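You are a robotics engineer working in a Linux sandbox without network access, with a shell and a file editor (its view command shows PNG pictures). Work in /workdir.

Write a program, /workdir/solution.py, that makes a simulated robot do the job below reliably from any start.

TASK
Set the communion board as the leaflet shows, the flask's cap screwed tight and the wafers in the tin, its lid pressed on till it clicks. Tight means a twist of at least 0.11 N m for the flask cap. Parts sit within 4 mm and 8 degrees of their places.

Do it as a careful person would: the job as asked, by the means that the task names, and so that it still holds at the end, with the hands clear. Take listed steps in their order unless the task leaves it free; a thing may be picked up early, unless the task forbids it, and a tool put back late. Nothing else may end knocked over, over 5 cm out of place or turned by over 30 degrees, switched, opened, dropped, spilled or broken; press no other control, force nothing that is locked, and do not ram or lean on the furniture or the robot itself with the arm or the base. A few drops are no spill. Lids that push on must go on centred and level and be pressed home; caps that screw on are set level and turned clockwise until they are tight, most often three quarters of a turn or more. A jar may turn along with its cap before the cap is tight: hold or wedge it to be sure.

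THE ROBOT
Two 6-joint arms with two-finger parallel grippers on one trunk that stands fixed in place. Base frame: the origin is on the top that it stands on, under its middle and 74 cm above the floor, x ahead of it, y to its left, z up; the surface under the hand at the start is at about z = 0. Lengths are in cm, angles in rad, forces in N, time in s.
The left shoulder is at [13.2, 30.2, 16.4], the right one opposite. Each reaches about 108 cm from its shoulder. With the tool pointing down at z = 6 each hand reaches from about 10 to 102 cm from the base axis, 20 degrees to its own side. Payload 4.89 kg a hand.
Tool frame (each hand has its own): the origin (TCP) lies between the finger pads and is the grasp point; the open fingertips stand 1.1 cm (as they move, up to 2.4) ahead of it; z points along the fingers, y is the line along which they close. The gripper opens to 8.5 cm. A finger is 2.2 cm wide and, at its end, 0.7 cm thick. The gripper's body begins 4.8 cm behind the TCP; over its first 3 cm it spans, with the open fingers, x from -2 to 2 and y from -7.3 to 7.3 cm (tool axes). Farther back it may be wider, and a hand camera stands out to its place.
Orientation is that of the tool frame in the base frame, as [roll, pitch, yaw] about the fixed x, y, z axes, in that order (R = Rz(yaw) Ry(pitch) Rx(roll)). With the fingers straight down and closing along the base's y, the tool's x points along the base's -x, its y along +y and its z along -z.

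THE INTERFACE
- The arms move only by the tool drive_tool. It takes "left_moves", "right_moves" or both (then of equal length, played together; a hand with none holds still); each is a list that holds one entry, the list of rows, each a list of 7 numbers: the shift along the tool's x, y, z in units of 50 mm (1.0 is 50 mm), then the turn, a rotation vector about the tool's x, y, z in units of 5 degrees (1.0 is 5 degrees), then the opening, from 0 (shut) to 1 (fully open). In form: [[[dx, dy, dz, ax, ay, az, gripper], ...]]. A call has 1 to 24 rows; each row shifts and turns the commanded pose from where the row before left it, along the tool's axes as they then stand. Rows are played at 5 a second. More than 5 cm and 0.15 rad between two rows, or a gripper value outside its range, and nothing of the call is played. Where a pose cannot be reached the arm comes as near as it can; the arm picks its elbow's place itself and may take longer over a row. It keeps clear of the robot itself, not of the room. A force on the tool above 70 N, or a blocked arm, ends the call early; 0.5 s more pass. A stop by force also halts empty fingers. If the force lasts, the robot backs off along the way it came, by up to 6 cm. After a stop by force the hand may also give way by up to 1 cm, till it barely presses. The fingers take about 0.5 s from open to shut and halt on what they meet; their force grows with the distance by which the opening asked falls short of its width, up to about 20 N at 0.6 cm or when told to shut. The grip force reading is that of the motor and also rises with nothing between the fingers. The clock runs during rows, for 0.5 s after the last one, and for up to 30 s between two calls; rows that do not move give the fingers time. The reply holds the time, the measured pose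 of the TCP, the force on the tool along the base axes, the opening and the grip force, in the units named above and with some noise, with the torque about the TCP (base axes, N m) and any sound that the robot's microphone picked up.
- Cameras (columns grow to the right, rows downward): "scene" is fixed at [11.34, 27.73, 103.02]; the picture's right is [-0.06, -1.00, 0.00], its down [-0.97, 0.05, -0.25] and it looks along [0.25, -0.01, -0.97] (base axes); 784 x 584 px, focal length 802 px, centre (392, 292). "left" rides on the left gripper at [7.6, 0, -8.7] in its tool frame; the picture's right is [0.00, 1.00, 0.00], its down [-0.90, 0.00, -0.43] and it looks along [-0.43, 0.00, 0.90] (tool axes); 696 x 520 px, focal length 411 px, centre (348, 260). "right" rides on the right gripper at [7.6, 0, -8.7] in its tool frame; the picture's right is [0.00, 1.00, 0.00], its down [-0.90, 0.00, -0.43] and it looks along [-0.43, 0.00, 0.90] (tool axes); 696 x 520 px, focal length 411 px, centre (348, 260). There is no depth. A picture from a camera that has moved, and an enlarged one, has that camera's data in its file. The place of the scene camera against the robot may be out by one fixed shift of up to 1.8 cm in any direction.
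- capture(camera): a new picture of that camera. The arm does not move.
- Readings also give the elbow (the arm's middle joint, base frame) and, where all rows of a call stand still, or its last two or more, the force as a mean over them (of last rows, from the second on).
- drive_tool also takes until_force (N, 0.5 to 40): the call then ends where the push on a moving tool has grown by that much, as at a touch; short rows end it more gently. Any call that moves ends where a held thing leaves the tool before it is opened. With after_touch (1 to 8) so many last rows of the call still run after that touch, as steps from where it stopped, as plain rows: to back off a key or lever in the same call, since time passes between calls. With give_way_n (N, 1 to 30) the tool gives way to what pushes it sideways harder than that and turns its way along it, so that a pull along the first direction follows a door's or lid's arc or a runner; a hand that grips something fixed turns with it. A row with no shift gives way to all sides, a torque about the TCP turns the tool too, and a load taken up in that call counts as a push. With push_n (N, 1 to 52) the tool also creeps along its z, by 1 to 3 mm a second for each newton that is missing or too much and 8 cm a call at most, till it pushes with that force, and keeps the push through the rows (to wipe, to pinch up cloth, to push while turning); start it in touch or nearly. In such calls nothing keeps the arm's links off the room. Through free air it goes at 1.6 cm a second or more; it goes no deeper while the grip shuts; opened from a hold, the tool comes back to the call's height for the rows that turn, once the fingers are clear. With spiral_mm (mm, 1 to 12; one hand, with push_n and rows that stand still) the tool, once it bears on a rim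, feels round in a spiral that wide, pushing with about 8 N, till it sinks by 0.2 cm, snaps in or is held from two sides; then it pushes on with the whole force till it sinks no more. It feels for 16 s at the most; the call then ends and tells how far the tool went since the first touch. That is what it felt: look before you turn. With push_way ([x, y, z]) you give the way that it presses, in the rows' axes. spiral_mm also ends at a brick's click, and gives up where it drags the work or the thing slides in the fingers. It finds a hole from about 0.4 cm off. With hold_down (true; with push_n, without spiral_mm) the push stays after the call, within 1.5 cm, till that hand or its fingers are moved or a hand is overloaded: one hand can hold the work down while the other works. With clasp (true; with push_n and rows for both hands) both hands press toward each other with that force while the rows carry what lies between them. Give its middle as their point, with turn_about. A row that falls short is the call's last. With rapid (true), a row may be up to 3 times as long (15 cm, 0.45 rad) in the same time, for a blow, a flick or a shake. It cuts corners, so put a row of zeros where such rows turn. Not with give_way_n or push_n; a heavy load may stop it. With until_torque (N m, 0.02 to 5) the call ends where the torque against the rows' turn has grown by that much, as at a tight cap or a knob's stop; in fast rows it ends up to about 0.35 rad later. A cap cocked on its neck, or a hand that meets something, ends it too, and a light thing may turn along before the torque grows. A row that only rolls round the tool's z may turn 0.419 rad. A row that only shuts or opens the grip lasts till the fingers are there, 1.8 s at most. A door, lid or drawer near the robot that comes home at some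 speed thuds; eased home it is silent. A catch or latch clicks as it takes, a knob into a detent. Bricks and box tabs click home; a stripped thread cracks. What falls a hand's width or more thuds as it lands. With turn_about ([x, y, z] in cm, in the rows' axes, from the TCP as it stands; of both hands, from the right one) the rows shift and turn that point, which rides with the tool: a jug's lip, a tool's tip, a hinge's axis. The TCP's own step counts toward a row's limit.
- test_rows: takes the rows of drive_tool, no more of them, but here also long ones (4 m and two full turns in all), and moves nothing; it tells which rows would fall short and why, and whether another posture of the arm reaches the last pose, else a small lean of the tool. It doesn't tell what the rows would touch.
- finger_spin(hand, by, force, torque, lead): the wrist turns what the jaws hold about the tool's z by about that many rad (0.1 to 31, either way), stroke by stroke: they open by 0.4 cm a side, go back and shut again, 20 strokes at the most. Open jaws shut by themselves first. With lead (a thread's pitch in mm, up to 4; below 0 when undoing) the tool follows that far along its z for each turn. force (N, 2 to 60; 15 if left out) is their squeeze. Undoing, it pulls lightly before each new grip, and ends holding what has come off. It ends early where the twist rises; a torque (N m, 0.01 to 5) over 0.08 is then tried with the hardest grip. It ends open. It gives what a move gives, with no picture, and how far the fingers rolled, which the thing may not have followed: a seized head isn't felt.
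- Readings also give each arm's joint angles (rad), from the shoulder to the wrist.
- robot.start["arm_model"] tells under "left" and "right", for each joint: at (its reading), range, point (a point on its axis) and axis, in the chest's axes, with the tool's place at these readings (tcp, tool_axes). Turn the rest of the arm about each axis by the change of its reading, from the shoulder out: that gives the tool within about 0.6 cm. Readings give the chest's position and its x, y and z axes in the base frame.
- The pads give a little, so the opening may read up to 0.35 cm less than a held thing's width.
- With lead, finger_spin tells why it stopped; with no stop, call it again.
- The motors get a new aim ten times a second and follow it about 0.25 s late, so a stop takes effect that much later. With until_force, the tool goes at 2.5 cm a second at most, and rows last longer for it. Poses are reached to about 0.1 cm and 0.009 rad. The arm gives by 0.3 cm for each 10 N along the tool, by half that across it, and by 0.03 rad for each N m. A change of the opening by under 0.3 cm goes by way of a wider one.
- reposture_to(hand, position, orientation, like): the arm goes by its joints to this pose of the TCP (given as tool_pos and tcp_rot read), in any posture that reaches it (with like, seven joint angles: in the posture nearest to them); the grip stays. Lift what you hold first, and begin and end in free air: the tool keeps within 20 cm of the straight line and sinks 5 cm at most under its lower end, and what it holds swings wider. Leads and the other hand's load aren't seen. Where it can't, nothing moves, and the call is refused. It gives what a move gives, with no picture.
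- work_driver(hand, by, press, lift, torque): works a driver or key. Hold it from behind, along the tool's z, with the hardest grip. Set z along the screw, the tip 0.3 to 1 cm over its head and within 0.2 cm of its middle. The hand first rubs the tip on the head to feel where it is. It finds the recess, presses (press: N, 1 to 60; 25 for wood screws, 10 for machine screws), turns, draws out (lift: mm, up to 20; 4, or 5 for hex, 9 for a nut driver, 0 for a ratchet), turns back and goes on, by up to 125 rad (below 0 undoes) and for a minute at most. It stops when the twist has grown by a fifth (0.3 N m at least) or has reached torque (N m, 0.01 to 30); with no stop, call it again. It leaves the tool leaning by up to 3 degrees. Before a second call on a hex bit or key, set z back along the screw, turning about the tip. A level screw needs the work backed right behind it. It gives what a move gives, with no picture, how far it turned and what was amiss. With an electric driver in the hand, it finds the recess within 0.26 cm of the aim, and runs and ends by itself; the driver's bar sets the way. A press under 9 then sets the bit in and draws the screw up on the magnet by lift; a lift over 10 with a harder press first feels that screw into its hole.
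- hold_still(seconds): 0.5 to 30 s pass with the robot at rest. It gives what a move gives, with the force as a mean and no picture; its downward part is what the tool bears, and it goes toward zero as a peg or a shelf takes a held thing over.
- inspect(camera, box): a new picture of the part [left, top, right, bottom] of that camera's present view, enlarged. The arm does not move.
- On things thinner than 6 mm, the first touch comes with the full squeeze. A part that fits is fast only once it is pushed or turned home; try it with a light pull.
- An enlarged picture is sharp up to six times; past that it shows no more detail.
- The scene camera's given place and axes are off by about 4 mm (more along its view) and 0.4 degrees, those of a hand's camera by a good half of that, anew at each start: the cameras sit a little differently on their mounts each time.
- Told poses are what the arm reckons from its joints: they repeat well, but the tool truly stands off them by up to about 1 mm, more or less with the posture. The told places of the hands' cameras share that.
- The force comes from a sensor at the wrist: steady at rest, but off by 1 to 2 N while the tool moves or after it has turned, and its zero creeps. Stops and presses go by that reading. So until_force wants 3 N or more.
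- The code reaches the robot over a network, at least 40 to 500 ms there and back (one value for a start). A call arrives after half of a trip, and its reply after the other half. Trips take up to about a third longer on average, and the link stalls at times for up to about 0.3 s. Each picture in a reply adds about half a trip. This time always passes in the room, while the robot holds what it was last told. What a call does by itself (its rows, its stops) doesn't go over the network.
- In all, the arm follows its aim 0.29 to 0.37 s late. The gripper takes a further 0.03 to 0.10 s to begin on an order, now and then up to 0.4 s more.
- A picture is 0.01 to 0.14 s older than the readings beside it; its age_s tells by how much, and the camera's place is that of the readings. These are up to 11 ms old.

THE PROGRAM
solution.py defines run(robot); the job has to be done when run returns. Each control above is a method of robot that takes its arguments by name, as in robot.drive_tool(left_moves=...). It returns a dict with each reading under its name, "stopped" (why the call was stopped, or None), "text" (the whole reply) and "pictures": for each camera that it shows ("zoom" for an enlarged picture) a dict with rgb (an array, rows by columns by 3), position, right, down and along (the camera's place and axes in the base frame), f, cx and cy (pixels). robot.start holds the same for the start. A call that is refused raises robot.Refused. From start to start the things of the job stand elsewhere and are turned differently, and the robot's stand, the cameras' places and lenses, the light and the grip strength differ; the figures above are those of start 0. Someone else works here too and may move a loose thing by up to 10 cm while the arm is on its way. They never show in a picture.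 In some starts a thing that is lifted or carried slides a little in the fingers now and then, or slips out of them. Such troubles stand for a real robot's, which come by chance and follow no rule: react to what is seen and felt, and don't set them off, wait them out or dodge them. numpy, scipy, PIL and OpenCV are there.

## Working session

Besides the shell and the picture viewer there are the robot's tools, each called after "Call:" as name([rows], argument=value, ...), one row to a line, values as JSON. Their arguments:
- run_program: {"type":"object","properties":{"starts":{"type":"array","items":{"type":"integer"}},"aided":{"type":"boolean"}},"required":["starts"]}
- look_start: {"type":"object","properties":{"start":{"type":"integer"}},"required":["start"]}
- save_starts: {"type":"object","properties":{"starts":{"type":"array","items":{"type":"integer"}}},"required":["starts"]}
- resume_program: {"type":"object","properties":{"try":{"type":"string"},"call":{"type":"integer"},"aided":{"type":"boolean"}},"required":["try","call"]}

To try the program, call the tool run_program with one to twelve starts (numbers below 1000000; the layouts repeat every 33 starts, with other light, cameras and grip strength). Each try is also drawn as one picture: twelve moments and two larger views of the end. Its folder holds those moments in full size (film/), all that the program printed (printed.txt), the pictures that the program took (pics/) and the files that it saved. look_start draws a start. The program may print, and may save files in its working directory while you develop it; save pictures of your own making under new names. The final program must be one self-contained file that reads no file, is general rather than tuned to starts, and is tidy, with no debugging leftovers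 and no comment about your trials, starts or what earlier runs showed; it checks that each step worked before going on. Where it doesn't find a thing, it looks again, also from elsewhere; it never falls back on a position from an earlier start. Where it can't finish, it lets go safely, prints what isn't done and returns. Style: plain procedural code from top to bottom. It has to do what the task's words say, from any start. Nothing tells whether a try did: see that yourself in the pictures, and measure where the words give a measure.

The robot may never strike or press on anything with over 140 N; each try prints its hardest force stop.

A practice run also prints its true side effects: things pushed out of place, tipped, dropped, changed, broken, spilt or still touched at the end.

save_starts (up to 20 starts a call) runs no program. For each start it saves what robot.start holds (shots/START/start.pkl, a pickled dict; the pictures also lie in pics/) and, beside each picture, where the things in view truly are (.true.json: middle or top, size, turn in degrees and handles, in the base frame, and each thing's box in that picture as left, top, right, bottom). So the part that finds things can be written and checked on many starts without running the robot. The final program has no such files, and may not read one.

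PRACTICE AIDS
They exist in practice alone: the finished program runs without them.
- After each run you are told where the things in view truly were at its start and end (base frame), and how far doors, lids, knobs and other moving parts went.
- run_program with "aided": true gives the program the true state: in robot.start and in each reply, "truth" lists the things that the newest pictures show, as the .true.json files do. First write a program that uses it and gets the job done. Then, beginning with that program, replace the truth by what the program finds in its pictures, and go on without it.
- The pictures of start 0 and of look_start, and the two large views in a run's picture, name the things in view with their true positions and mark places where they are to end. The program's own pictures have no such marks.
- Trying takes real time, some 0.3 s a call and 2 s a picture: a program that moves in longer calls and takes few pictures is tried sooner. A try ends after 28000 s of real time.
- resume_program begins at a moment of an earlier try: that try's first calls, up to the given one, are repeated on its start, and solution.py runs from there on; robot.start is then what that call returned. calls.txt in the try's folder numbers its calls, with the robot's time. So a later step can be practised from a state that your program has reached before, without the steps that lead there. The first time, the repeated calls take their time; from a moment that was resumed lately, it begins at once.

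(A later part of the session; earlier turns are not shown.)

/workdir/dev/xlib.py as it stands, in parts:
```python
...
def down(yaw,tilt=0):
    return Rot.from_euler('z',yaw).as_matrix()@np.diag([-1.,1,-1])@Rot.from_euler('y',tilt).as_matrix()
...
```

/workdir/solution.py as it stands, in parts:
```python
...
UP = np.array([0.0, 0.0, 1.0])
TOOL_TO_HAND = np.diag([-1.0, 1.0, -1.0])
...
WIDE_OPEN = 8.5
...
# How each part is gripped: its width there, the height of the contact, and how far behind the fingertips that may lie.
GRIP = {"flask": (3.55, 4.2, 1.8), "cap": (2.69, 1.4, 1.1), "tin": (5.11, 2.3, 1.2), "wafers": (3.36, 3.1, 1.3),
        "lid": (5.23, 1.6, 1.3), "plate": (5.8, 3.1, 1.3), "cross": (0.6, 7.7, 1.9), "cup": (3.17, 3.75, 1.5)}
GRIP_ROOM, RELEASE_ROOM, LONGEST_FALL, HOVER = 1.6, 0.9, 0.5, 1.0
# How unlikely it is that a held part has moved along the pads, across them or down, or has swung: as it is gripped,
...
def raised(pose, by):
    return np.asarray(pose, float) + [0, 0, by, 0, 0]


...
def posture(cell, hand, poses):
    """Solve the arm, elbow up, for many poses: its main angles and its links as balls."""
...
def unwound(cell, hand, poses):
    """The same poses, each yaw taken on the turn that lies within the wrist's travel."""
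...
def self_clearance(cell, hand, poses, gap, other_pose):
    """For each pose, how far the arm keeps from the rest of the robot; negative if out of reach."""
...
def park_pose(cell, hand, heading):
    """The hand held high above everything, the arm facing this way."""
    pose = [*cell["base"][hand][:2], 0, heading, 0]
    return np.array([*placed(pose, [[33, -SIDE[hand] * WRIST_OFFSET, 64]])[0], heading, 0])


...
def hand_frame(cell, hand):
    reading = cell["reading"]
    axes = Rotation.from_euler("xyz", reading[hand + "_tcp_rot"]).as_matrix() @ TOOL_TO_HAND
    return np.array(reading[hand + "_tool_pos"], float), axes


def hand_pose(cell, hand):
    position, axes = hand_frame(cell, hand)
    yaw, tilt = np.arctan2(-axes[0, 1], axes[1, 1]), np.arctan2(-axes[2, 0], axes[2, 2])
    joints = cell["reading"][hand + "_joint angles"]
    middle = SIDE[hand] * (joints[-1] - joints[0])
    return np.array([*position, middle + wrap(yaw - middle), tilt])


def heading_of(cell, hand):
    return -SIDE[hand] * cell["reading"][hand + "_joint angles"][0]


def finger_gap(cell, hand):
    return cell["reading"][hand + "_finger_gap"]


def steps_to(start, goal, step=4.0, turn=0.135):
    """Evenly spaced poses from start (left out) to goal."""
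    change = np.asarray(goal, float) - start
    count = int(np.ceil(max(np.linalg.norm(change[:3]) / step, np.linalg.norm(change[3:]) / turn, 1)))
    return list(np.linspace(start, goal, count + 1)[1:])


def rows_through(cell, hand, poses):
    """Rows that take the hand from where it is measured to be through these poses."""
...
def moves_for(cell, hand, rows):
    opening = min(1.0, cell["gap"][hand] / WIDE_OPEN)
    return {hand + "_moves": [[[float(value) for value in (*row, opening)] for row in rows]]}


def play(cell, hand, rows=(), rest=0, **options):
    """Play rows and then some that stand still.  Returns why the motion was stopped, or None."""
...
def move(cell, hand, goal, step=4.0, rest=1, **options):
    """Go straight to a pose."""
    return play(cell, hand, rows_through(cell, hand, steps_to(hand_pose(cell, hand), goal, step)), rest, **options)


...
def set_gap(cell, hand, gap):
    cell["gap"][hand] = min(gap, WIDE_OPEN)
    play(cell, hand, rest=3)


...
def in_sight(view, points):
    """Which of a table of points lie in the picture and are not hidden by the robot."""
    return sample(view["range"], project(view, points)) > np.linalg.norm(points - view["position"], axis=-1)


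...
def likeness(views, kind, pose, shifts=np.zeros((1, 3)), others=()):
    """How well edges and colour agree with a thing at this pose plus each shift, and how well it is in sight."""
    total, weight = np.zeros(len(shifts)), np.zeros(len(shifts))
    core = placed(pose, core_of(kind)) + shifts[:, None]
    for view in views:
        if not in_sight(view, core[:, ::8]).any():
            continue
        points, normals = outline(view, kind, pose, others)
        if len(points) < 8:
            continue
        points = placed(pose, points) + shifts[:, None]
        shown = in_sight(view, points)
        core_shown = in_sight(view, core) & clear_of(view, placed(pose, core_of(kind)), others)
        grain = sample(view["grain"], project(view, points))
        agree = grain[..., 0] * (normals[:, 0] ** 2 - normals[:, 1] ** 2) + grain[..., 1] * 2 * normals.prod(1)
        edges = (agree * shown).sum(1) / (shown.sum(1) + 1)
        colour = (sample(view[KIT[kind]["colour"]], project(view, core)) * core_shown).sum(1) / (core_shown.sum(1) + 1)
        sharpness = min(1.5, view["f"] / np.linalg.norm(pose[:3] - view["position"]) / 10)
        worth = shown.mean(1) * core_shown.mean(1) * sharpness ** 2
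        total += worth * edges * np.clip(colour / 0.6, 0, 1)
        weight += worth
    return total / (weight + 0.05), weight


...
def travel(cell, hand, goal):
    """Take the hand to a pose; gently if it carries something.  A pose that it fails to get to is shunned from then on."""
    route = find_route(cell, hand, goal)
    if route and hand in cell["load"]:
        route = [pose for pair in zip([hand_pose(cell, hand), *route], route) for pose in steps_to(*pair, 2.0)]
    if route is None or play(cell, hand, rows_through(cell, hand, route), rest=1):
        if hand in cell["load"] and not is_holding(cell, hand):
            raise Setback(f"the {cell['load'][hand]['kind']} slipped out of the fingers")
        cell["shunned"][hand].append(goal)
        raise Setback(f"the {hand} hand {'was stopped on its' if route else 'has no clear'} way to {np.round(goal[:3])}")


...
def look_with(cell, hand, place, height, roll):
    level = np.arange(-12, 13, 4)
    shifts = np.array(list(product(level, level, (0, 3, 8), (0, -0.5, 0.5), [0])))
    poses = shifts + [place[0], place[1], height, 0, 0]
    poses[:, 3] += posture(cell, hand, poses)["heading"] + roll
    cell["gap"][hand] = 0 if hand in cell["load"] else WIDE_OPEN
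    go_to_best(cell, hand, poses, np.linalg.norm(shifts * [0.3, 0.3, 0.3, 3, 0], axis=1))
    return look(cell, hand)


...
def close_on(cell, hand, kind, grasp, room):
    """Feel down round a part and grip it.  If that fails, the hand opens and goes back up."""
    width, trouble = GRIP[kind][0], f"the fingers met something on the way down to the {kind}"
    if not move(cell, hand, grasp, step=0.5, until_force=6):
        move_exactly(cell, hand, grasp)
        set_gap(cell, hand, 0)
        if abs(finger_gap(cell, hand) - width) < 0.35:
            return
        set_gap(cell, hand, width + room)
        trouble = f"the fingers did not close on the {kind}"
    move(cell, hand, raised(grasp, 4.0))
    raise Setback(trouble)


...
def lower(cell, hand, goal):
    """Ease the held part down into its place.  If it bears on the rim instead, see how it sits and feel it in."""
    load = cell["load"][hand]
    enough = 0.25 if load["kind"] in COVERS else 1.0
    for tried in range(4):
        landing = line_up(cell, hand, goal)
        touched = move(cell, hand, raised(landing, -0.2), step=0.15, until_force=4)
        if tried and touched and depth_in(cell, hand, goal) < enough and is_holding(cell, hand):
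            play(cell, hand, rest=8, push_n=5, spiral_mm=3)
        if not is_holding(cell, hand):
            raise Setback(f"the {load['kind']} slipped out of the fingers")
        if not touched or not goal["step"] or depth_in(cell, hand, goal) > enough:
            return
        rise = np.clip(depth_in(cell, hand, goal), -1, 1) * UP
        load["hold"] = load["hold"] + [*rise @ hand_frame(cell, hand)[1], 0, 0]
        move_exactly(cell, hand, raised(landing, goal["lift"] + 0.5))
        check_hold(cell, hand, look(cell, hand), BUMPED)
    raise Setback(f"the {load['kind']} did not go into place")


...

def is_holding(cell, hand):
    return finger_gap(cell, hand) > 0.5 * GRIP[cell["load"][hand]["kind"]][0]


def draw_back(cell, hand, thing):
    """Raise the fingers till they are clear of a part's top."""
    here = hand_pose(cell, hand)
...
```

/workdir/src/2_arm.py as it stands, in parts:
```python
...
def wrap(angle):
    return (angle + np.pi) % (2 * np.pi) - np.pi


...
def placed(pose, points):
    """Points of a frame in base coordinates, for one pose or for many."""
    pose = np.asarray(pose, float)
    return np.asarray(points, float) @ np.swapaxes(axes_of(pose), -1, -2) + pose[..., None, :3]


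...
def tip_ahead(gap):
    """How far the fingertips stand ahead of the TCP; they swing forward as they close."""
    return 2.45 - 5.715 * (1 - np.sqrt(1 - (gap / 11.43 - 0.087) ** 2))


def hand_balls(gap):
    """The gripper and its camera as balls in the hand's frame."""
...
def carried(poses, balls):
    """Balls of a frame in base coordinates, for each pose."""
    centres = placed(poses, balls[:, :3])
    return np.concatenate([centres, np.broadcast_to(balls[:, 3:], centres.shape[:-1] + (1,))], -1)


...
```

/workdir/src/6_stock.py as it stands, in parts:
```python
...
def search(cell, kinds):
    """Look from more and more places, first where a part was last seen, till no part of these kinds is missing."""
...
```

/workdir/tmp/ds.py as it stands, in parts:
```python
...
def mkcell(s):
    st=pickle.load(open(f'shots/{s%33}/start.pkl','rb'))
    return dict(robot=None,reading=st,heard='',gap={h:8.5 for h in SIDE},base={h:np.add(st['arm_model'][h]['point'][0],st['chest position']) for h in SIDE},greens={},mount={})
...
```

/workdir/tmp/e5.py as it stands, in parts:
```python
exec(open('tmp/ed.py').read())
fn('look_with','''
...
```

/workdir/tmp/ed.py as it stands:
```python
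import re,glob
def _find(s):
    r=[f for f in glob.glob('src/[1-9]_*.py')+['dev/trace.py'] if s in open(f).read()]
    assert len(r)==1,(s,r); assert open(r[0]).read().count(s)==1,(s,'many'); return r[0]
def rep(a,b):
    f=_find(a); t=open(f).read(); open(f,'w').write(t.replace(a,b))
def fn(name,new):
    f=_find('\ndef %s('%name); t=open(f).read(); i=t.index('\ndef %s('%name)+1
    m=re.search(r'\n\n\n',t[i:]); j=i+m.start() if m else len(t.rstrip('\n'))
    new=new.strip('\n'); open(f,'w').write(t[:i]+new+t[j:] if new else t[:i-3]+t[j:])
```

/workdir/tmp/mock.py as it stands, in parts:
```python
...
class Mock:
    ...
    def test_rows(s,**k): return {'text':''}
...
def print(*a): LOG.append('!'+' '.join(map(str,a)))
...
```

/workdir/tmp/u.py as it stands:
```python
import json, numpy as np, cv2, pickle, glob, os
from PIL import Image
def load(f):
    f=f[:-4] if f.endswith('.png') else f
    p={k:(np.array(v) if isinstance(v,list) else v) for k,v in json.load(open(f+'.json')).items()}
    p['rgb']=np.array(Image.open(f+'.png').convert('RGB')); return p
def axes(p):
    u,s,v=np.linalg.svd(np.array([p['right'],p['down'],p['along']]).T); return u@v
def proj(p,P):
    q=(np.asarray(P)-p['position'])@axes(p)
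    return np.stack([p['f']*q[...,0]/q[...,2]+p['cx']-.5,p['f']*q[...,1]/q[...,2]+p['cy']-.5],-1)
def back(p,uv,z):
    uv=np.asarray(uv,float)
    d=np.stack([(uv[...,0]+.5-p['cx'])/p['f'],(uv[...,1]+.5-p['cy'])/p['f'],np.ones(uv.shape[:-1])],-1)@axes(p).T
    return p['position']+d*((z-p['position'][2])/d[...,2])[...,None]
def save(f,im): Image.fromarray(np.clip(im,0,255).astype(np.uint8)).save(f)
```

```bash
cd /workdir && grep -v "cand\|  see" runs/025_start8/log.txt | awk '/do_step \(.wafers/{exit} {print}' | awk '/test_rows/{n++; if(n%250!=1) next} {print}' | grep -v "push_n\|hold\|landing" | cut -c1-330; echo ...;  grep -v "cand" runs/025_start8/log.txt | awk '/^.1221/{f=1} /do_step \(.cup/{f=0} f' | cut -c1-200; grep -n -i "wafer" runs/003_start0/printed.txt runs/006_start0/printed.txt | cut -c1-200 | head
```

```text
[0 0] == survey
[14 19]   route right [30.   33.   31.    2.   -0.15] None 0.0s
[30 49] calib right [-0.01  0.02  0.37] [ 0.24  0.11 -0.21] [21.54 20.03  0.    0.02 -0.  ]
[30 49] stock 10.3s 9 views cap[39.25 19.08 -0.   -0.01  0.  ] lid[31.51 43.82 -0.   -0.01 -0.  ] plate[40.61 56.99  0.    0.   -0.  ] cup[41.03 13.75  0.    0.03 -0.  ] cup[47.77 30.3   0.    0.01  0.  ] cross[43.46 37.25 -0.    0.08 -0.  ] cup[39.47  7.49  0.    0.01  0.  ] tin[18.72 34.34 -0.    0.01  0.  ] flask[36.34 32.59 
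[30 49] == search ['wafers', 'cup']
[37 74] stock 2.1s 10 views wafers[17.24 54.08 -0.   -0.    0.  ] cup[24.07 52.6   0.    0.01 -0.  ] missing []
[37 74] == g left
[52 106] calib left [-0.04  0.12 -0.1 ] [ 0.02 -0.02  0.02] [21.49 19.91 -0.    0.01 -0.  ]
[52 106] == do_step ('flask', (-9.2, 3.0), 0.8, 2.4)
[52 106] plan 0.3s flask[36.34 32.59 -0.    0.01  0.  ] left cost 2.4 pick [36.27 32.48  4.69  4.19  0.26] park 0.00 
[57 114]     l {'until_force': 6} [36.23, 32.33, 4.68] F [0.2, 0.2, -0.5] Tz 0.0 g 5.11   
[67 129]     l {'until_force': 4} [12.25, 22.49, 5.49] F [-0.6, -0.1, 0.1] Tz -0.02 g 3.57 touch  
[70 136] == do_step ('cap', (-9.2, 3.0), 7.4, 8.6)
[70 136] plan 0.2s cap[39.25 19.08 -0.   -0.01  0.  ] left cost 1.9 pick [39.25 19.08  2.69  5.23  0.  ] park 0.00 
[75 143]     l {'until_force': 6} [39.16, 18.9, 2.71] F [0.5, 0.3, 0.0] Tz 0.01 g 4.27   
[90 162]     l {'until_force': 4} [12.37, 22.71, 10.76] F [-0.8, 0.0, 0.8] Tz 0.0 g 2.62 touch  
[96 171]     l {'until_force': 6} [12.26, 22.74, 10.7] F [0.2, 0.1, 0.7] Tz 0.02 g 3.57   
[105 183]     l {'until_force': 6} [12.24, 22.77, 10.53] F [-0.3, 0.0, 0.5] Tz 0.01 g 3.6   
[114 194]     l {'until_force': 6} [12.17, 22.68, 10.5] F [0.2, 1.0, -0.1] Tz 0.02 g 3.6   
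[123 206]     l {'until_force': 6} [12.18, 22.78, 10.48] F [-1.1, -0.1, -0.5] Tz 0.0 g 3.6   
[132 217]     l {'until_force': 6} [12.17, 22.68, 10.5] F [-0.2, 0.1, 0.2] Tz 0.01 g 3.6   
[140 227]     l {'until_force': 6} [12.16, 22.74, 10.48] F [0.9, 0.3, 0.0] Tz 0.0 g 3.6   
[149 238]     l {'until_force': 6} [12.2, 22.69, 10.46] F [0.2, -0.6, -0.1] Tz 0.0 g 3.6   
[158 249]     l {'until_force': 6} [12.23, 22.77, 10.51] F [0.2, -0.4, 0.3] Tz 0.0 g 3.6   
[167 260]     l {'until_force': 6} [12.18, 22.77, 10.43] F [-0.5, 0.1, 0.7] Tz 0.01 g 3.6   
[174 269]     l {'until_force': 6} [12.17, 22.79, 10.42] F [0.0, 0.0, 0.3] Tz 0.01 g 3.6   
[183 280]     l {'until_force': 6} [12.23, 22.74, 10.51] F [0.5, 0.0, 0.0] Tz 0.02 g 3.6   
[191 290]     l {'until_force': 6} [12.22, 22.75, 10.5] F [-0.4, 0.4, 0.2] Tz 0.01 g 3.6   
[200 301]     l {'until_force': 6} [12.21, 22.76, 10.48] F [0.1, 0.0, 0.9] Tz 0.01 g 3.6   
[209 313]     l {'until_force': 6} [12.23, 22.73, 10.47] F [-0.9, -0.3, 0.2] Tz 0.01 g 3.6   
[216 322]     l {'until_force': 6} [12.19, 22.79, 10.47] F [-0.5, -0.5, -0.1] Tz 0.0 g 3.6   
[225 333]     l {'until_force': 6} [12.22, 22.77, 10.47] F [0.4, -0.4, -0.8] Tz -0.02 g 3.6   
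[234 344]     l {'until_force': 6} [12.11, 22.76, 10.46] F [-0.5, -0.3, -0.1] Tz 0.01 g 3.6   
[243 355]     l {'until_force': 6} [12.17, 22.73, 10.48] F [-0.1, -0.2, -0.3] Tz 0.0 g 3.6   
[252 366]     l {'until_force': 6} [12.19, 22.75, 10.45] F [0.3, 1.3, 0.3] Tz 0.0 g 3.6   
[261 377]     l {'until_force': 6} [12.2, 22.73, 10.46] F [-0.5, 0.5, -0.1] Tz 0.01 g 3.6   
[270 388]     l {'until_force': 6} [12.22, 22.71, 10.45] F [0.9, -0.1, 0.5] Tz 0.0 g 3.6   
[279 400]     l {'until_force': 6} [12.2, 22.75, 10.51] F [0.0, 1.0, -0.2] Tz 0.01 g 3.6   
[288 411]     l {'until_force': 6} [12.21, 22.75, 10.48] F [-0.9, -0.6, 0.9] Tz 0.0 g 3.6   
[297 422]     l {'until_force': 6} [12.21, 22.74, 10.45] F [-0.6, 0.4, 1.0] Tz 0.02 g 3.6   
[306 434]     l {'until_force': 6} [12.19, 22.72, 10.53] F [0.4, -0.4, 0.4] Tz 0.01 g 3.6   
[315 445]     l {'until_force': 6} [12.18, 22.72, 10.45] F [-0.2, 0.8, -0.3] Tz 0.01 g 3.6   
[329 462]     l {'until_force': 4} [12.31, 22.69, 12.02] F [0.2, 0.0, 1.0] Tz 0.0 g 1.01 touch  
[331 470] !! SETBACK the left arm fell short of a pose
[334 475] == do_step ('cap', (-9.2, 3.0), 7.4, 8.6)
[341 486]     l {'until_force': 6} [12.3, 22.73, 10.76] F [0.1, -0.3, -0.2] Tz 0.01 g 3.64   
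[350 499]     l {'until_force': 6} [12.22, 22.71, 10.73] F [0.0, 0.3, -0.3] Tz -0.02 g 3.6   
[359 510]     l {'until_force': 6} [12.23, 22.65, 10.64] F [-0.2, 0.5, 0.1] Tz -0.01 g 3.57   
[368 522]     l {'until_force': 6} [12.25, 22.76, 10.62] F [-0.1, 0.1, -0.8] Tz 0.0 g 3.64   
[377 534]     l {'until_force': 6} [12.29, 22.71, 10.67] F [0.2, 1.1, 0.1] Tz -0.01 g 3.64   
[383 542]     l {'until_force': 6} [12.19, 22.71, 10.68] F [-0.1, 0.8, -0.1] Tz -0.01 g 3.57   
[392 553]     l {'until_force': 6} [12.22, 22.68, 10.65] F [0.7, -0.2, 0.3] Tz -0.02 g 3.6   
[401 565]     l {'until_force': 6} [12.26, 22.73, 10.58] F [-0.1, 0.3, -1.1] Tz -0.01 g 3.6   
[410 576]     l {'until_force': 6} [12.3, 22.7, 10.57] F [-0.1, 0.9, -0.6] Tz -0.01 g 3.6   
[419 587]     l {'until_force': 6} [12.24, 22.68, 10.59] F [0.0, 0.5, 0.4] Tz -0.01 g 3.64   
[428 599]     l {'until_force': 6} [12.23, 22.69, 10.56] F [-0.2, 0.2, 0.2] Tz -0.02 g 3.6   
[437 610]     l {'until_force': 6} [12.31, 22.71, 10.54] F [-0.4, 0.6, 0.0] Tz -0.01 g 3.57   
[443 618]     l {'until_force': 6} [12.2, 22.73, 10.59] F [0.6, 0.2, 0.0] Tz -0.01 g 3.57   
[452 630]     l {'until_force': 6} [12.21, 22.71, 10.56] F [0.0, -1.0, 0.7] Tz -0.03 g 3.6   
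[461 641]     l {'until_force': 6} [12.22, 22.71, 10.56] F [0.2, 0.6, -0.2] Tz 0.0 g 3.57   
[470 652]     l {'until_force': 6} [12.33, 22.62, 10.44] F [0.2, 0.7, -0.6] Tz 0.0 g 3.6   
[479 664]     l {'until_force': 6} [12.29, 22.69, 10.42] F [-0.2, 1.4, 0.2] Tz -0.01 g 3.6   
[488 675]     l {'until_force': 6} [12.21, 22.64, 10.49] F [0.3, 0.3, -0.8] Tz -0.01 g 3.57   
[495 684]     l {'until_force': 6} [12.33, 22.73, 10.52] F [0.1, -0.3, 0.6] Tz -0.01 g 3.6   
[504 695]     l {'until_force': 6} [12.28, 22.75, 10.41] F [-0.2, -0.3, 0.1] Tz 0.0 g 3.64   
[513 707]     l {'until_force': 6} [12.26, 22.65, 10.42] F [0.3, 0.4, 0.3] Tz -0.01 g 3.6   
[522 718]     l {'until_force': 6} [12.22, 22.72, 10.41] F [-0.2, -0.4, -0.6] Tz -0.01 g 3.64   
[531 730]     l {'until_force': 6} [12.3, 22.67, 10.39] F [-0.6, 0.5, -0.4] Tz 0.0 g 3.57   
[540 741]     l {'until_force': 6} [12.29, 22.72, 10.36] F [0.7, 0.3, 0.4] Tz -0.02 g 3.6   
[549 753]     l {'until_force': 6} [12.24, 22.64, 10.43] F [0.3, 0.1, -0.5] Tz -0.01 g 3.64   
[558 764]     l {'until_force': 6} [12.26, 22.72, 10.43] F [0.6, 0.1, -0.2] Tz -0.01 g 3.57   
[571 781]     l {'until_force': 4} [12.27, 22.66, 11.74] F [-0.1, 0.7, 1.5] Tz 0.0 g 1.01 touch  
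[573 789] !! SETBACK the left arm fell short of a pose
[575 789]     l {} [12.57, 22.57, 13.49] F [2.6, -0.9, 2.8] Tz 0.12 g 8.5 the arm was blocked (arm near the robot's body)  
[582 804] == do_step ('cap', (-9.2, 3.0), 7.4, 8.6)
[592 819]     l {'until_force': 6} [12.21, 22.73, 10.44] F [0.0, -0.2, -0.5] Tz 0.0 g 3.6   
[601 832]     l {'until_force': 6} [12.26, 22.72, 10.39] F [-0.1, 0.1, -0.4] Tz -0.01 g 3.64   
[610 843]     l {'until_force': 6} [12.23, 22.67, 10.38] F [-0.7, -0.2, 0.1] Tz -0.01 g 3.57   
[619 854]     l {'until_force': 6} [12.27, 22.74, 10.36] F [0.1, -0.2, 0.0] Tz -0.01 g 3.6   
[628 866]     l {'until_force': 6} [12.28, 22.77, 10.3] F [-0.1, 0.9, -0.4] Tz 0.0 g 3.64   
[637 877]     l {'until_force': 6} [12.27, 22.69, 10.26] F [-0.2, -0.4, -0.1] Tz 0.0 g 3.6   
[646 888]     l {'until_force': 6} [12.27, 22.71, 10.29] F [0.3, -0.2, -0.6] Tz 0.0 g 3.57   
[652 896]     l {'until_force': 6} [12.25, 22.77, 10.25] F [0.1, -0.3, -0.2] Tz -0.01 g 3.6   
[661 908]     l {'until_force': 6} [12.27, 22.84, 10.21] F [0.4, -0.1, -0.2] Tz -0.01 g 3.57   
[670 919]     l {'until_force': 6} [12.25, 22.75, 10.3] F [-0.3, -0.6, -0.8] Tz -0.01 g 3.6   
[679 930]     l {'until_force': 6} [12.34, 22.77, 10.23] F [-0.9, 0.1, -0.4] Tz -0.01 g 3.6   
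[688 942]     l {'until_force': 6} [12.21, 22.72, 10.19] F [-0.5, 0.0, 0.1] Tz -0.01 g 3.57   
[697 954]     l {'until_force': 6} [12.28, 22.69, 10.25] F [0.6, -0.5, -0.6] Tz -0.01 g 3.6   
[706 966]     l {'until_force': 6} [12.36, 22.68, 10.25] F [-0.4, -0.6, -0.4] Tz -0.01 g 3.64   
[715 977]     l {'until_force': 6} [12.3, 22.74, 10.14] F [0.0, -0.5, 0.6] Tz -0.02 g 3.57   
[724 988]     l {'until_force': 6} [12.3, 22.67, 10.2] F [0.6, -0.2, 0.7] Tz 0.0 g 3.6   
[733 1000]     l {'until_force': 6} [12.26, 22.78, 10.21] F [-0.2, -0.1, -0.3] Tz -0.01 g 3.57   
[742 1011]     l {'until_force': 6} [12.34, 22.69, 10.19] F [0.2, 0.5, -0.4] Tz -0.01 g 3.57   
[751 1023]     l {'until_force': 6} [12.28, 22.69, 10.13] F [-0.1, 0.3, 0.0] Tz -0.01 g 3.57   
[760 1034]     l {'until_force': 6} [12.24, 22.74, 10.09] F [-0.4, 0.5, -0.5] Tz 0.0 g 3.6   
[769 1046]     l {'until_force': 6} [12.26, 22.69, 10.04] F [0.6, -0.2, -0.4] Tz -0.01 g 3.57   
[778 1057]     l {'until_force': 6} [12.28, 22.81, 10.09] F [-0.2, -0.1, 0.2] Tz -0.01 g 3.6   
[787 1068]     l {'until_force': 6} [12.42, 22.71, 10.1] F [0.0, -1.1, 0.5] Tz -0.01 g 3.64   
[796 1080]     l {'until_force': 6} [12.28, 22.71, 10.0] F [0.6, -0.7, 0.7] Tz -0.02 g 3.6   
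[805 1091]     l {'until_force': 6} [12.24, 22.71, 10.07] F [0.2, 0.8, -0.5] Tz -0.01 g 3.57   
[814 1102]     l {'until_force': 6} [12.27, 22.78, 10.01] F [0.3, -0.4, 0.2] Tz -0.01 g 3.6   
[828 1120]     l {'until_force': 4} [12.32, 22.7, 11.47] F [-0.1, -0.1, 0.0] Tz 0.0 g 1.05 touch  
[830 1129] !! SETBACK the left arm fell short of a pose
[832 1129]     l {} [12.47, 22.56, 12.27] F [7.2, -6.7, 7.0] Tz 0.29 g 8.5 the arm was blocked (arm near the robot's body)  
[839 1143] == do_step ('cap', (-9.2, 3.0), 7.4, 8.6)
[849 1159]     l {'until_force': 6} [12.38, 22.69, 10.04] F [-0.7, 0.0, -0.3] Tz 0.01 g 3.64   
[858 1171]     l {'until_force': 6} [12.34, 22.66, 10.01] F [0.0, 0.1, 0.6] Tz -0.01 g 3.6   
[867 1183]     l {'until_force': 6} [12.3, 22.74, 9.97] F [0.2, -0.1, -0.2] Tz -0.01 g 3.6   
[876 1194]     l {'until_force': 6} [12.35, 22.66, 10.03] F [0.4, 0.4, -0.3] Tz -0.01 g 3.64   
[885 1205]     l {'until_force': 6} [12.29, 22.66, 10.09] F [0.2, -0.2, -0.1] Tz -0.01 g 3.6   
[894 1217]     l {'until_force': 6} [12.27, 22.68, 10.09] F [0.2, 0.0, -0.3] Tz -0.01 g 3.64   
[903 1228]     l {'until_force': 6} [12.29, 22.73, 10.11] F [-0.5, 0.0, -0.8] Tz -0.01 g 3.6   
[912 1239]     l {'until_force': 6} [12.31, 22.65, 10.12] F [0.4, 0.2, -0.8] Tz -0.01 g 3.6   
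[921 1251]     l {'until_force': 6} [12.25, 22.71, 10.1] F [-0.6, 0.3, -0.4] Tz 0.0 g 3.57   
[930 1263]     l {'until_force': 6} [12.35, 22.6, 10.08] F [-0.4, -0.9, -0.2] Tz 0.0 g 3.57   
[939 1274]     l {'until_force': 6} [12.32, 22.71, 10.02] F [0.4, -0.4, 0.4] Tz -0.01 g 3.57   
[945 1282]     l {'until_force': 6} [12.32, 22.73, 10.03] F [-0.9, -0.5, -1.0] Tz -0.01 g 3.6   
[954 1294]     l {'until_force': 6} [12.36, 22.67, 10.08] F [-1.0, 0.1, 0.4] Tz -0.01 g 3.64   
[963 1305]     l {'until_force': 6} [12.32, 22.71, 10.1] F [-0.2, -0.7, 0.2] Tz -0.02 g 3.6   
[972 1316]     l {'until_force': 6} [12.29, 22.73, 9.99] F [0.7, -0.6, -0.7] Tz -0.01 g 3.57   
[981 1328]     l {'until_force': 6} [12.34, 22.64, 9.98] F [0.7, -0.6, 0.3] Tz -0.01 g 3.6   
[990 1339]     l {'until_force': 6} [12.34, 22.78, 10.05] F [0.5, -0.6, -0.2] Tz -0.01 g 3.64   
[999 1350]     l {'until_force': 6} [12.3, 22.76, 10.03] F [0.2, 0.7, -0.6] Tz -0.01 g 3.57   
[1008 1362]     l {'until_force': 6} [12.36, 22.69, 10.06] F [0.2, 0.0, -0.6] Tz -0.01 g 3.6   
[1017 1373]     l {'until_force': 6} [12.28, 22.7, 10.11] F [0.1, 0.1, 0.4] Tz -0.01 g 3.64   
[1026 1384]     l {'until_force': 6} [12.28, 22.65, 10.01] F [0.1, 0.8, 0.5] Tz -0.01 g 3.57   
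[1035 1396]     l {'until_force': 6} [12.35, 22.7, 10.06] F [0.3, -0.1, -0.3] Tz -0.01 g 3.57   
[1041 1404]     l {'until_force': 6} [12.29, 22.64, 10.11] F [0.2, -0.4, -0.6] Tz -0.01 g 3.64   
[1050 1415]     l {'until_force': 6} [12.31, 22.68, 10.1] F [0.5, -0.5, 0.2] Tz -0.01 g 3.6   
[1059 1427]     l {'until_force': 6} [12.3, 22.68, 10.11] F [-0.5, 0.3, 0.7] Tz -0.01 g 3.57   
[1073 1444]     l {'until_force': 4} [12.25, 22.69, 11.43] F [-0.1, -0.4, 2.0] Tz -0.01 g 1.01 touch  
[1077 1454] twist True
[1077 1454] == do_step ('tin', (8.8, 3.0), 0.8, 2.4)
[1077 1454] plan 0.8s tin[18.72 34.34 -0.    0.01  0.  ] left cost 4.6 pick [19.13 33.66  3.67  5.25  0.52] park 0.00 
[1083 1464]     l {'until_force': 6} [19.1, 33.66, 3.64] F [-0.7, -0.3, -0.5] Tz -0.05 g 6.75   
[1096 1480]     l {'until_force': 4} [30.88, 22.63, 4.72] F [0.1, -0.6, 1.0] Tz 0.02 g 5.04   
...
[1221 1727]   hold G cross [-0.04 -0.05 -0.03  0.    0.  ] 0.00 gap 0.59
[1227 1736]   hold C cross [-0.2   0.    0.05  0.    0.  ] 0.00 gap 0.59
[1227 1736]   see board [-0.04 -0.2   0.02 -0.01] 0.66/0.4 
[1231 1740]   hold C cross [-0.11  0.   -0.01  0.    0.  ] 0.00 gap 0.59
[1231 1740]   see board [-0.02  0.02 -0.01  0.  ] 0.67/0.3 
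[1234 1743]   landing [17.84 22.74  8.75  0.02  0.52]
[1235 1743]     l {'until_force': 4} [17.88, 22.7, 10.49] F [0.0, -0.6, -1.8] Tz -0.05 g 0.59 touch  
[1239 1748]   hold B cross [0.04 0.   0.02 0.   0.  ] 0.00 gap 0.59
[1244 1751]   hold C cross [-0.08  0.    0.13  0.    0.  ] 0.00 gap 0.59
[1244 1751]   see board [0.01 0.02 0.01 0.  ] 0.64/0.4 
[1247 1755]   landing [17.8  22.76  8.72  0.02  0.52]
[1248 1755]     l {'until_force': 4} [17.81, 22.75, 9.6] F [-1.1, 0.4, -2.8] Tz 0.02 g 0.59 touch  
[1249 1758]     l {'push_n': 5, 'spiral_mm': 3} [16.72, 22.94, 9.01] F [0.7, 0.3, 2.9] Tz -0.02 g 0.59   
[1252 1780]   see cross [-0.92  0.38  0.    0.01] 0.61/1.4 
[1252 1780] !! SETBACK the cross did not show in place
[1255 1784]   see board [-0.83  0.41  0.01  0.  ] 0.82/1.1 
[1255 1784]   see cap [0. 0. 0. 0.] 0.00/0.0 NO
[1255 1784]   see tin [ 0.04 -0.02  0.    0.  ] 0.77/0.7 
[1255 1784]   see plate [0.07 0.03 0.   0.01] 0.84/1.3 
[1255 1784]   see cross [-0.05  0.02 -0.   -0.  ] 0.50/1.3 
[1258 1790]   see board [-0.03 -0.07  0.01 -0.  ] 0.80/1.2 
[1258 1790]   see cap [ 0.05  0.02 -0.    0.  ] 0.84/1.2 
runs/003_start0/printed.txt:36:{'stopped': None, 'text': 'left hand would fall short: row 2, 3 (row 2: joint 6 at its end (1 is at the shoulder); short by 6.0 cm and 0.017 rad; another posture of the 
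runs/006_start0/printed.txt:37:    [('wafer pack', [33.7, 5.6, 2.5], -162.0, 0)]
runs/006_start0/printed.txt:39:    [('wafer pack', [33.7, 5.6, 2.5], -162.0, 0)]
```

```bash
cd /workdir && cat > dev/exp.py <<'E'

def run(robot):
    st=robot.start
    cell={"robot":robot,"reading":st,"heard":"","gap":{'left':4.96,'right':8.5},"base":{'left':np.array([6,42,16.4]),'right':np.array([6,-42,16.4])}}
    def show(g): r=cell['reading']; print(g,r['left_finger_gap'],r['left_grasp_force'],r['left_ft_force'],r.get('heard'))
    for g in (3.3,3.2,3.1,3.0,2.9,2.8,2.6):
        set_gap(cell,'left',g); show(g); set_gap(cell,'left',4.96)
    move(cell,'left',raised(hand_pose(cell,'left'),5))
    for g in (3.3,3.2,3.1,3.0):
        set_gap(cell,'left',g); show(g); set_gap(cell,'left',4.96)
E
cat src/[1-9]_*.py dev/exp.py > solution.py
```

```text
(no output)
```

Call:
resume_program(try="025_start6", call=190, aided=true)

```text
start 6: the program ran to its end; ended at 371 s after 23 calls; force stops 0; side effects: none; picture: runs/026_start6/film.png
truly, at the start (base frame, cm): communion board middle [30.0, 19.5, 1.2], turned -90.0 degrees; communion cup middle [22.1, 36.0, 1.9], turned 78.0 degrees; communion cup middle [37.3, 37.9, 1.9], turned 58.0 degrees; communion cup middle [41.9, 5.7, 1.9], turned 109.0 degrees; communion cup middle [43.7, 11.5, 1.9], turned 40.0 degrees; juice flask middle [43.9, 18.3, 3.9], turned 74.0 degrees; bread tin middle [29.1, 40.7, 1.5], turned 44.0 degrees; wafer pack middle [35.2, 48.3, 1.7], turned 66.0 degrees; footed plate middle [43.7, 48.2, 1.7], turned -82.0 degrees; brass cross middle [48.2, 29.3, 5.3], turned 88.0 degrees; flask cap middle [16.4, 18.3, 0.8], turned 7.0 degrees; tin lid middle [42.0, 27.7, 0.9], turned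 -126.0 degrees; ink cartridge middle [41.5, -2.2, 5.0], turned -90.0 degrees; ink cartridge middle [41.5, -7.8, 5.0], turned -90.0 degrees; cartridge block middle [41.5, -5.0, 1.4], turned -90.0 degrees; communion leaflet middle [61.9, 30.5, 13.3], turned -90.0 degrees
truly, at the end (base frame, cm): communion board middle [30.0, 19.5, 1.2], turned -90.0 degrees; communion cup middle [22.1, 36.0, 1.9], turned 78.0 degrees; communion cup middle [37.3, 37.9, 1.9], turned 58.0 degrees; communion cup middle [41.9, 5.7, 1.9], turned 109.0 degrees; communion cup middle [43.7, 11.5, 1.9], turned 40.0 degrees; juice flask middle [33.0, 28.7, 4.7], turned 55.0 degrees; bread tin middle [33.1, 10.8, 2.3], turned -1.0 degrees; wafer pack middle [38.7, 56.9, 1.7], turned 69.0 degrees; footed plate middle [43.7, 48.2, 1.7], turned -82.0 degrees; brass cross middle [48.2, 29.3, 5.3], turned 88.0 degrees; flask cap middle [33.0, 28.7, 8.2], turned -115.0 degrees; tin lid middle [42.0, 27.7, 0.9], turned -126.0 degrees; oak plinth middle [21.5, 74.0, 2.2], turned -90.0 degrees; bible stand leaflet middle [45.4, 86.0, 13.3], turned -90.0 degrees; communion leaflet middle [61.9, 30.5, 13.3], turned -90.0 degrees; ledge bar middle [7.5, 74.0, 0.7], turned -88.0 degrees
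3.3 3.48 3.8 [-0.2, -0.4, 0.1] None
3.2 3.43 6.9 [0.1, 0.0, 0.2] None
3.1 3.43 11.5 [0.1, 0.0, 0.4] None
3.0 3.43 16.9 [0.2, -0.1, -0.1] None
2.9 3.4 21.1 [-0.8, -0.6, 2.4] None
2.8 3.4 25.3 [-0.5, -0.2, 0.1] None
2.6 3.32 24.9 [-0.4, -0.1, 0.1] None
3.3 3.27 0.1 [-0.8, 0.3, 0.1] None
3.2 3.16 0.0 [-0.9, -0.2, -0.3] None
3.1 3.08 0.0 [-0.9, -0.3, 0.0] None
3.0 2.97 0.1 [-0.8, -0.1, -0.5] None
```

```bash
cd /workdir && cat > tmp/e.py <<'E'
exec(open('tmp/ed.py').read())
rep('''GRIP_ROOM, RELEASE_ROOM, LONGEST''','''# The opening asked for a part that would crack under the full squeeze.
GENTLE_GAP = {"wafers": 3.1}
GRIP_ROOM, RELEASE_ROOM, LONGEST''')
rep('''        set_gap(cell, hand, 0)
        if abs(finger_gap(cell, hand) - width) < 0.35:''','''        set_gap(cell, hand, GENTLE_GAP.get(kind, 0))
        if is_holding(cell, hand) and abs(finger_gap(cell, hand) - width) < 0.35:''')
fn('is_holding','')
rep('''def steps_to(''','''def is_holding(cell, hand):
    """Whether something keeps the fingers from closing as far as they were told to."""
    return finger_gap(cell, hand) > max(cell["gap"][hand] + 0.13, 0.3)


def steps_to(''')
rep('''    cell["gap"][hand] = 0 if hand in cell["load"] else WIDE_OPEN
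''','''    if hand not in cell["load"]:
        cell["gap"][hand] = WIDE_OPEN
''')
rep('"wafers": (3.36,','"wafers": (3.4,')
rep('if not in_sight(view, core[:, ::8]).any():','if not in_sight(view, core[::7]).any():')
rep('play(cell, hand, rest=8, push_n=5, spiral_mm=3)','''down = -UP @ hand_frame(cell, hand)[1] @ TOOL_TO_HAND
            play(cell, hand, rest=8, push_n=5, spiral_mm=3, push_way=down.tolist())''')
E
python3 tmp/e.py
cat > dev/exp.py <<'E'

def run(robot):
    import re,pickle
    st=robot.start
    cell={"robot":robot,"reading":st,"heard":"","gap":{'left':8.5,'right':5.2},"base":{'left':np.array([6,42,16.4]),'right':np.array([6,-42,16.4])}}
    play(cell,'right',rest=1)
    h=heading_of(cell,'left'); move(cell,'left',park_pose(cell,'left',h))
    play(cell,'left',rows_through(cell,'left',[park_pose(cell,'left',a) for a in np.linspace(h,2.88,24)]))
    move(cell,'right',np.array([30,30,30,2.0,0]))
    rng=np.random.default_rng(0); out=[]; other=hand_pose(cell,'left')
    for gap in (5.2,2.2,7.4):
        set_gap(cell,'right',gap); n=0
        while n<(160 if gap==5.2 else 70):
            phi=rng.uniform(-1.9,.9); z=rng.uniform(2.5,13); yaw=rng.uniform(-3.14,3.14); tilt=rng.choice([0,.26,.52,.8,1.1,-.26,-.52])
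            P=unwound(cell,'right',[[6+r*np.cos(phi),42+r*np.sin(phi),z,yaw,tilt] for r in np.arange(20,7,-.5)])
            sc=self_clearance(cell,'right',P,gap,other)
            if sc[:12].min()<3.3 or not posture(cell,'right',P)['ok'].all(): continue
            n+=1
            t=robot.test_rows(**moves_for(cell,'right',rows_through(cell,'right',[hand_pose(cell,'right'),*np.linspace(hand_pose(cell,'right'),P[0]+[6,0,8,0,0],5)[1:],P[0],*P[8:]])))['text']
            out.append((gap,P,t))
    pickle.dump((out,other),open('probe.pkl','wb'))
    for o in out[:3]: print(o[2])
E
cat src/[1-9]_*.py dev/exp.py > solution.py
```

```text
(no output)
```

Call:
run_program(starts=[6], aided=true)

```text
start 6: the program ran to its end; ended at 89 s after 307 calls; force stops 0; side effects: none; picture: runs/027_start6/film.png
truly, at the start (base frame, cm): communion board middle [30.0, 19.5, 1.2], turned -90.0 degrees; communion cup middle [22.1, 36.0, 1.9], turned 78.0 degrees; communion cup middle [37.3, 37.9, 1.9], turned 58.0 degrees; communion cup middle [41.9, 5.7, 1.9], turned 109.0 degrees; communion cup middle [43.7, 11.5, 1.9], turned 40.0 degrees; juice flask middle [43.9, 18.3, 3.9], turned 74.0 degrees; bread tin middle [29.1, 40.7, 1.5], turned 44.0 degrees; wafer pack middle [35.2, 48.3, 1.7], turned 66.0 degrees; footed plate middle [43.7, 48.2, 1.7], turned -82.0 degrees; brass cross middle [48.2, 29.3, 5.3], turned 88.0 degrees; flask cap middle [16.4, 18.3, 0.8], turned 7.0 degrees; tin lid middle [42.0, 27.7, 0.9], turned -126.0 degrees; ink cartridge middle [41.5, -2.2, 5.0], turned -90.0 degrees; ink cartridge middle [41.5, -7.8, 5.0], turned -90.0 degrees; cartridge block middle [41.5, -5.0, 1.4], turned -90.0 degrees; communion leaflet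 middle [61.9, 30.5, 13.3], turned -90.0 degrees
truly, at the end (base frame, cm): communion board middle [30.0, 19.5, 1.2], turned -90.0 degrees; communion cup middle [22.1, 36.0, 1.9], turned 78.0 degrees; communion cup middle [37.3, 37.9, 1.9], turned 58.0 degrees; juice flask middle [43.9, 18.3, 3.9], turned 74.0 degrees; bread tin middle [29.1, 40.7, 1.5], turned 44.0 degrees; wafer pack middle [35.2, 48.3, 1.7], turned 66.0 degrees; footed plate middle [43.7, 48.2, 1.7], turned -82.0 degrees; brass cross middle [48.2, 29.3, 5.3], turned 88.0 degrees; flask cap middle [16.4, 18.3, 0.8], turned 7.0 degrees; tin lid middle [42.0, 27.7, 0.9], turned -126.0 degrees; communion leaflet middle [61.9, 30.5, 13.3], turned -90.0 degrees; ink cartridge middle [41.5, -2.2, 5.0], turned -90.0 degrees; filling stand middle [29.0, -4.0, 1.9], turned -90.0 degrees
right hand would fall short: row 12, 13, 14, 15, 16, 17, 18, 19, 20, 21, 22, 23, 24 (row 12: the arm would meet the other arm; short by 0.4 cm and 0.0 rad; no clear posture reaches the last pose from here)
right hand would fall short: row 13, 14, 15, 16, 17, 18, 19, 20, 21, 22, 23, 24 (row 13: the arm would meet the other arm; short by 0.3 cm and 0.0 rad; no clear posture reaches the last pose from here)
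right hand would fall short: row 16, 17, 18, 19, 20, 21, 22, 23, 24 (row 16: the arm would meet the other arm; short by 0.6 cm and 0.0 rad; no clear posture reaches the last pose from here)
```

```bash
cd /workdir && cat > tmp/q.py <<'E'
exec(open('tmp/ds.py').read())
import re
out,other=pickle.load(open('runs/027_start6/probe.pkl','rb')); cell=mkcell(6); R=[]
from collections import Counter; C=Counter()
for gap,P,t in out:
    m=re.search(r'\(row (\d+): ([^;]*); short by ([\d.]+)',t)
    if not m: C['none']+=1; continue
    k=int(m[1]); C[m[2],k<8]+=1
    if k<8: continue
    p=P[k+1]+(P[0]-P[1])*2*float(m[3]); d=p[:2]-[6,42]
    hb=carried(p,hand_balls(gap)); rr=np.hypot(*(hb[:,:2]-[6,42]).T)-hb[:,3]; i=rr.argmin()
    tip=placed(p,[[0,0,-tip_ahead(gap)]])[0]
    R.append(('body' in m[2],gap,np.hypot(*d),np.arctan2(d[1],d[0]),p[2],wrap(p[3]-np.arctan2(d[1],d[0])),p[4],self_clearance(cell,'right',p[None],gap,other)[0],rr[i],hb[i,2],i,*p))
print(C); R=np.array(R); np.save('tmp/probe.npy',R)
np.set_printoptions(precision=1)
for b in (1,0):
    S=R[R[:,0]==b]; print(b,len(S),np.percentile(S[:,7],[0,10,50,90,100])); print('b gap r phi z relyaw tilt sc rr rz i'); print(S[np.argsort(-S[:,7])][:,:11][[*range(14),*range(-8,0)]])
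E
python3 tmp/q.py
```

```text
Counter({('the arm would meet the other arm', False): 131, ("the arm would meet the robot's body", False): 119, ('joint 3 at its end (1 is at the shoulder)', True): 49, 'none': 1})
1 119 [0.4 1.8 2.8 3.3 3.5]
b gap r phi z relyaw tilt sc rr rz i
[[ 1.   2.2 13.2 -0.9  8.3  1.1  0.5  3.5  9.9 13.4 33. ]
 [ 1.   5.2 14.2 -1.8  8.6  1.3  1.1  3.4  9.9 10.7 29. ]
 [ 1.   2.2 13.5 -0.9  4.5 -0.5  0.8  3.4 10.7  3.7  0. ]
 [ 1.   5.2 12.8 -1.2  4.5 -2.9 -0.5  3.4 10.6  3.4  2. ]
 [ 1.   5.2 14.3 -0.8  8.1 -2.  -0.5  3.4  9.6 11.2 30. ]
 [ 1.   5.2 14.3 -0.9  7.8  2.2 -0.5  3.3 10.5 10.9 31. ]
 [ 1.   5.2 12.4 -0.6  9.   2.9 -0.3  3.3 10.5  7.6  3. ]
 [ 1.   5.2 13.9 -1.2  7.6 -2.5 -0.5  3.3 10.7  6.5  2. ]
 [ 1.   5.2 12.  -0.7  8.6  3.1 -0.3  3.3 10.6  7.1  3. ]
 [ 1.   7.4 12.6 -0.2  7.2 -2.9 -0.5  3.3 10.6  6.6  2. ]
 [ 1.   7.4 12.4 -1.3  6.   0.2  1.1  3.3 10.7  6.2  1. ]
 [ 1.   5.2 12.3 -1.   5.3 -3.  -0.3  3.3 10.6  3.9  2. ]
 [ 1.   5.2 12.1 -0.7  5.2  3.1 -0.5  3.3 10.6  4.2  3. ]
 [ 1.   5.2 12.8 -1.   4.4 -2.9 -0.5  3.3 10.5  3.3  2. ]
 [ 1.   5.2 10.8 -1.2  9.4  2.9 -0.5  1.6  8.6  8.3  3. ]
 [ 1.   5.2 12.2 -0.8  2.9  0.5  0.8  1.6  8.9  2.2  1. ]
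 [ 1.   5.2 11.9 -1.4  3.   0.3  0.5  1.5  7.8 15.4 52. ]
 [ 1.   5.2 11.5 -0.5  9.3 -2.6 -0.5  1.5  8.5  8.2  2. ]
 [ 1.   5.2 10.6 -0.2  9.4  2.8 -0.5  1.2  8.2  8.3  3. ]
 [ 1.   5.2 10.7 -0.9  9.8 -0.3  0.5  1.   6.6 22.2 52. ]
 [ 1.   5.2 10.9 -1.3  9.3 -0.2  0.5  1.   6.7 21.7 52. ]
 [ 1.   5.2  9.2 -1.4  9.9 -2.9 -0.5  0.4  7.1  8.8  2. ]]
0 131 [-0.4  0.8  1.7  2.9  3.6]
b gap r phi z relyaw tilt sc rr rz i
[[ 0.   5.2 14.2 -0.1  5.7 -3.1  0.   3.6 10.2 16.5 50. ]
 [ 0.   7.4 14.1 -0.1  6.4  2.5  0.   3.5 10.  15.2 39. ]
 [ 0.   5.2 13.9 -0.2  4.2 -3.   0.   3.5  9.9 15.  50. ]
 [ 0.   2.2 13.9 -0.1  6.3  3.1  0.   3.5  9.9 17.1 50. ]
 [ 0.   2.2 13.6 -0.3  9.7 -2.9  0.   3.4  9.6 20.5 50. ]
 [ 0.   7.4 13.8 -0.1  3.5  3.   0.   3.3  9.8 14.3 50. ]
 [ 0.   5.2 10.9 -0.2 11.5  3.1 -0.3  3.3  9.7 10.1  3. ]
 [ 0.   5.2 13.9 -0.1  5.3 -2.8  0.   3.2  9.9 16.1 50. ]
 [ 0.   7.4 13.6 -0.5  5.3 -2.9  0.   3.2  9.6 16.1 50. ]
 [ 0.   5.2 13.2 -0.3 11.2 -2.7  0.   3.2  9.2 22.  50. ]
 [ 0.   5.2 13.4 -0.4  6.9  3.1  0.   3.   9.4 17.7 50. ]
 [ 0.   7.4 13.4 -0.8  2.5 -3.   0.   3.   9.4 13.3 50. ]
 [ 0.   7.4 13.3 -1.6  5.9 -3.   0.   3.   9.3 16.7 50. ]
 [ 0.   7.4 13.3 -0.8  6.6 -3.1  0.   2.9  9.3 17.4 50. ]
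 [ 0.   7.4 11.1 -1.1  5.3 -0.1  0.5  0.5  6.9 17.7 52. ]
 [ 0.   5.2 10.1  0.  11.1  2.5 -0.5  0.5  6.9 10.1  3. ]
 [ 0.   7.4 10.4 -0.6 10.7  0.7  0.5  0.4  6.8 10.1  1. ]
 [ 0.   5.2 11.  -0.9 11.5  0.7  0.3  0.4  5.6 23.  52. ]
 [ 0.   2.2  9.2 -1.4 10.6  0.8  0.8  0.   6.4  9.8  1. ]
 [ 0.   2.2  9.2 -1.1 10.7  0.5  0.8 -0.   6.4  9.8  1. ]
 [ 0.   2.2  8.9 -0.7 10.5  2.6 -0.5 -0.1  6.4  9.1  3. ]
 [ 0.   5.2  8.7 -1.4 10.7 -0.   0.5 -0.4  4.5 23.1 52. ]]
```

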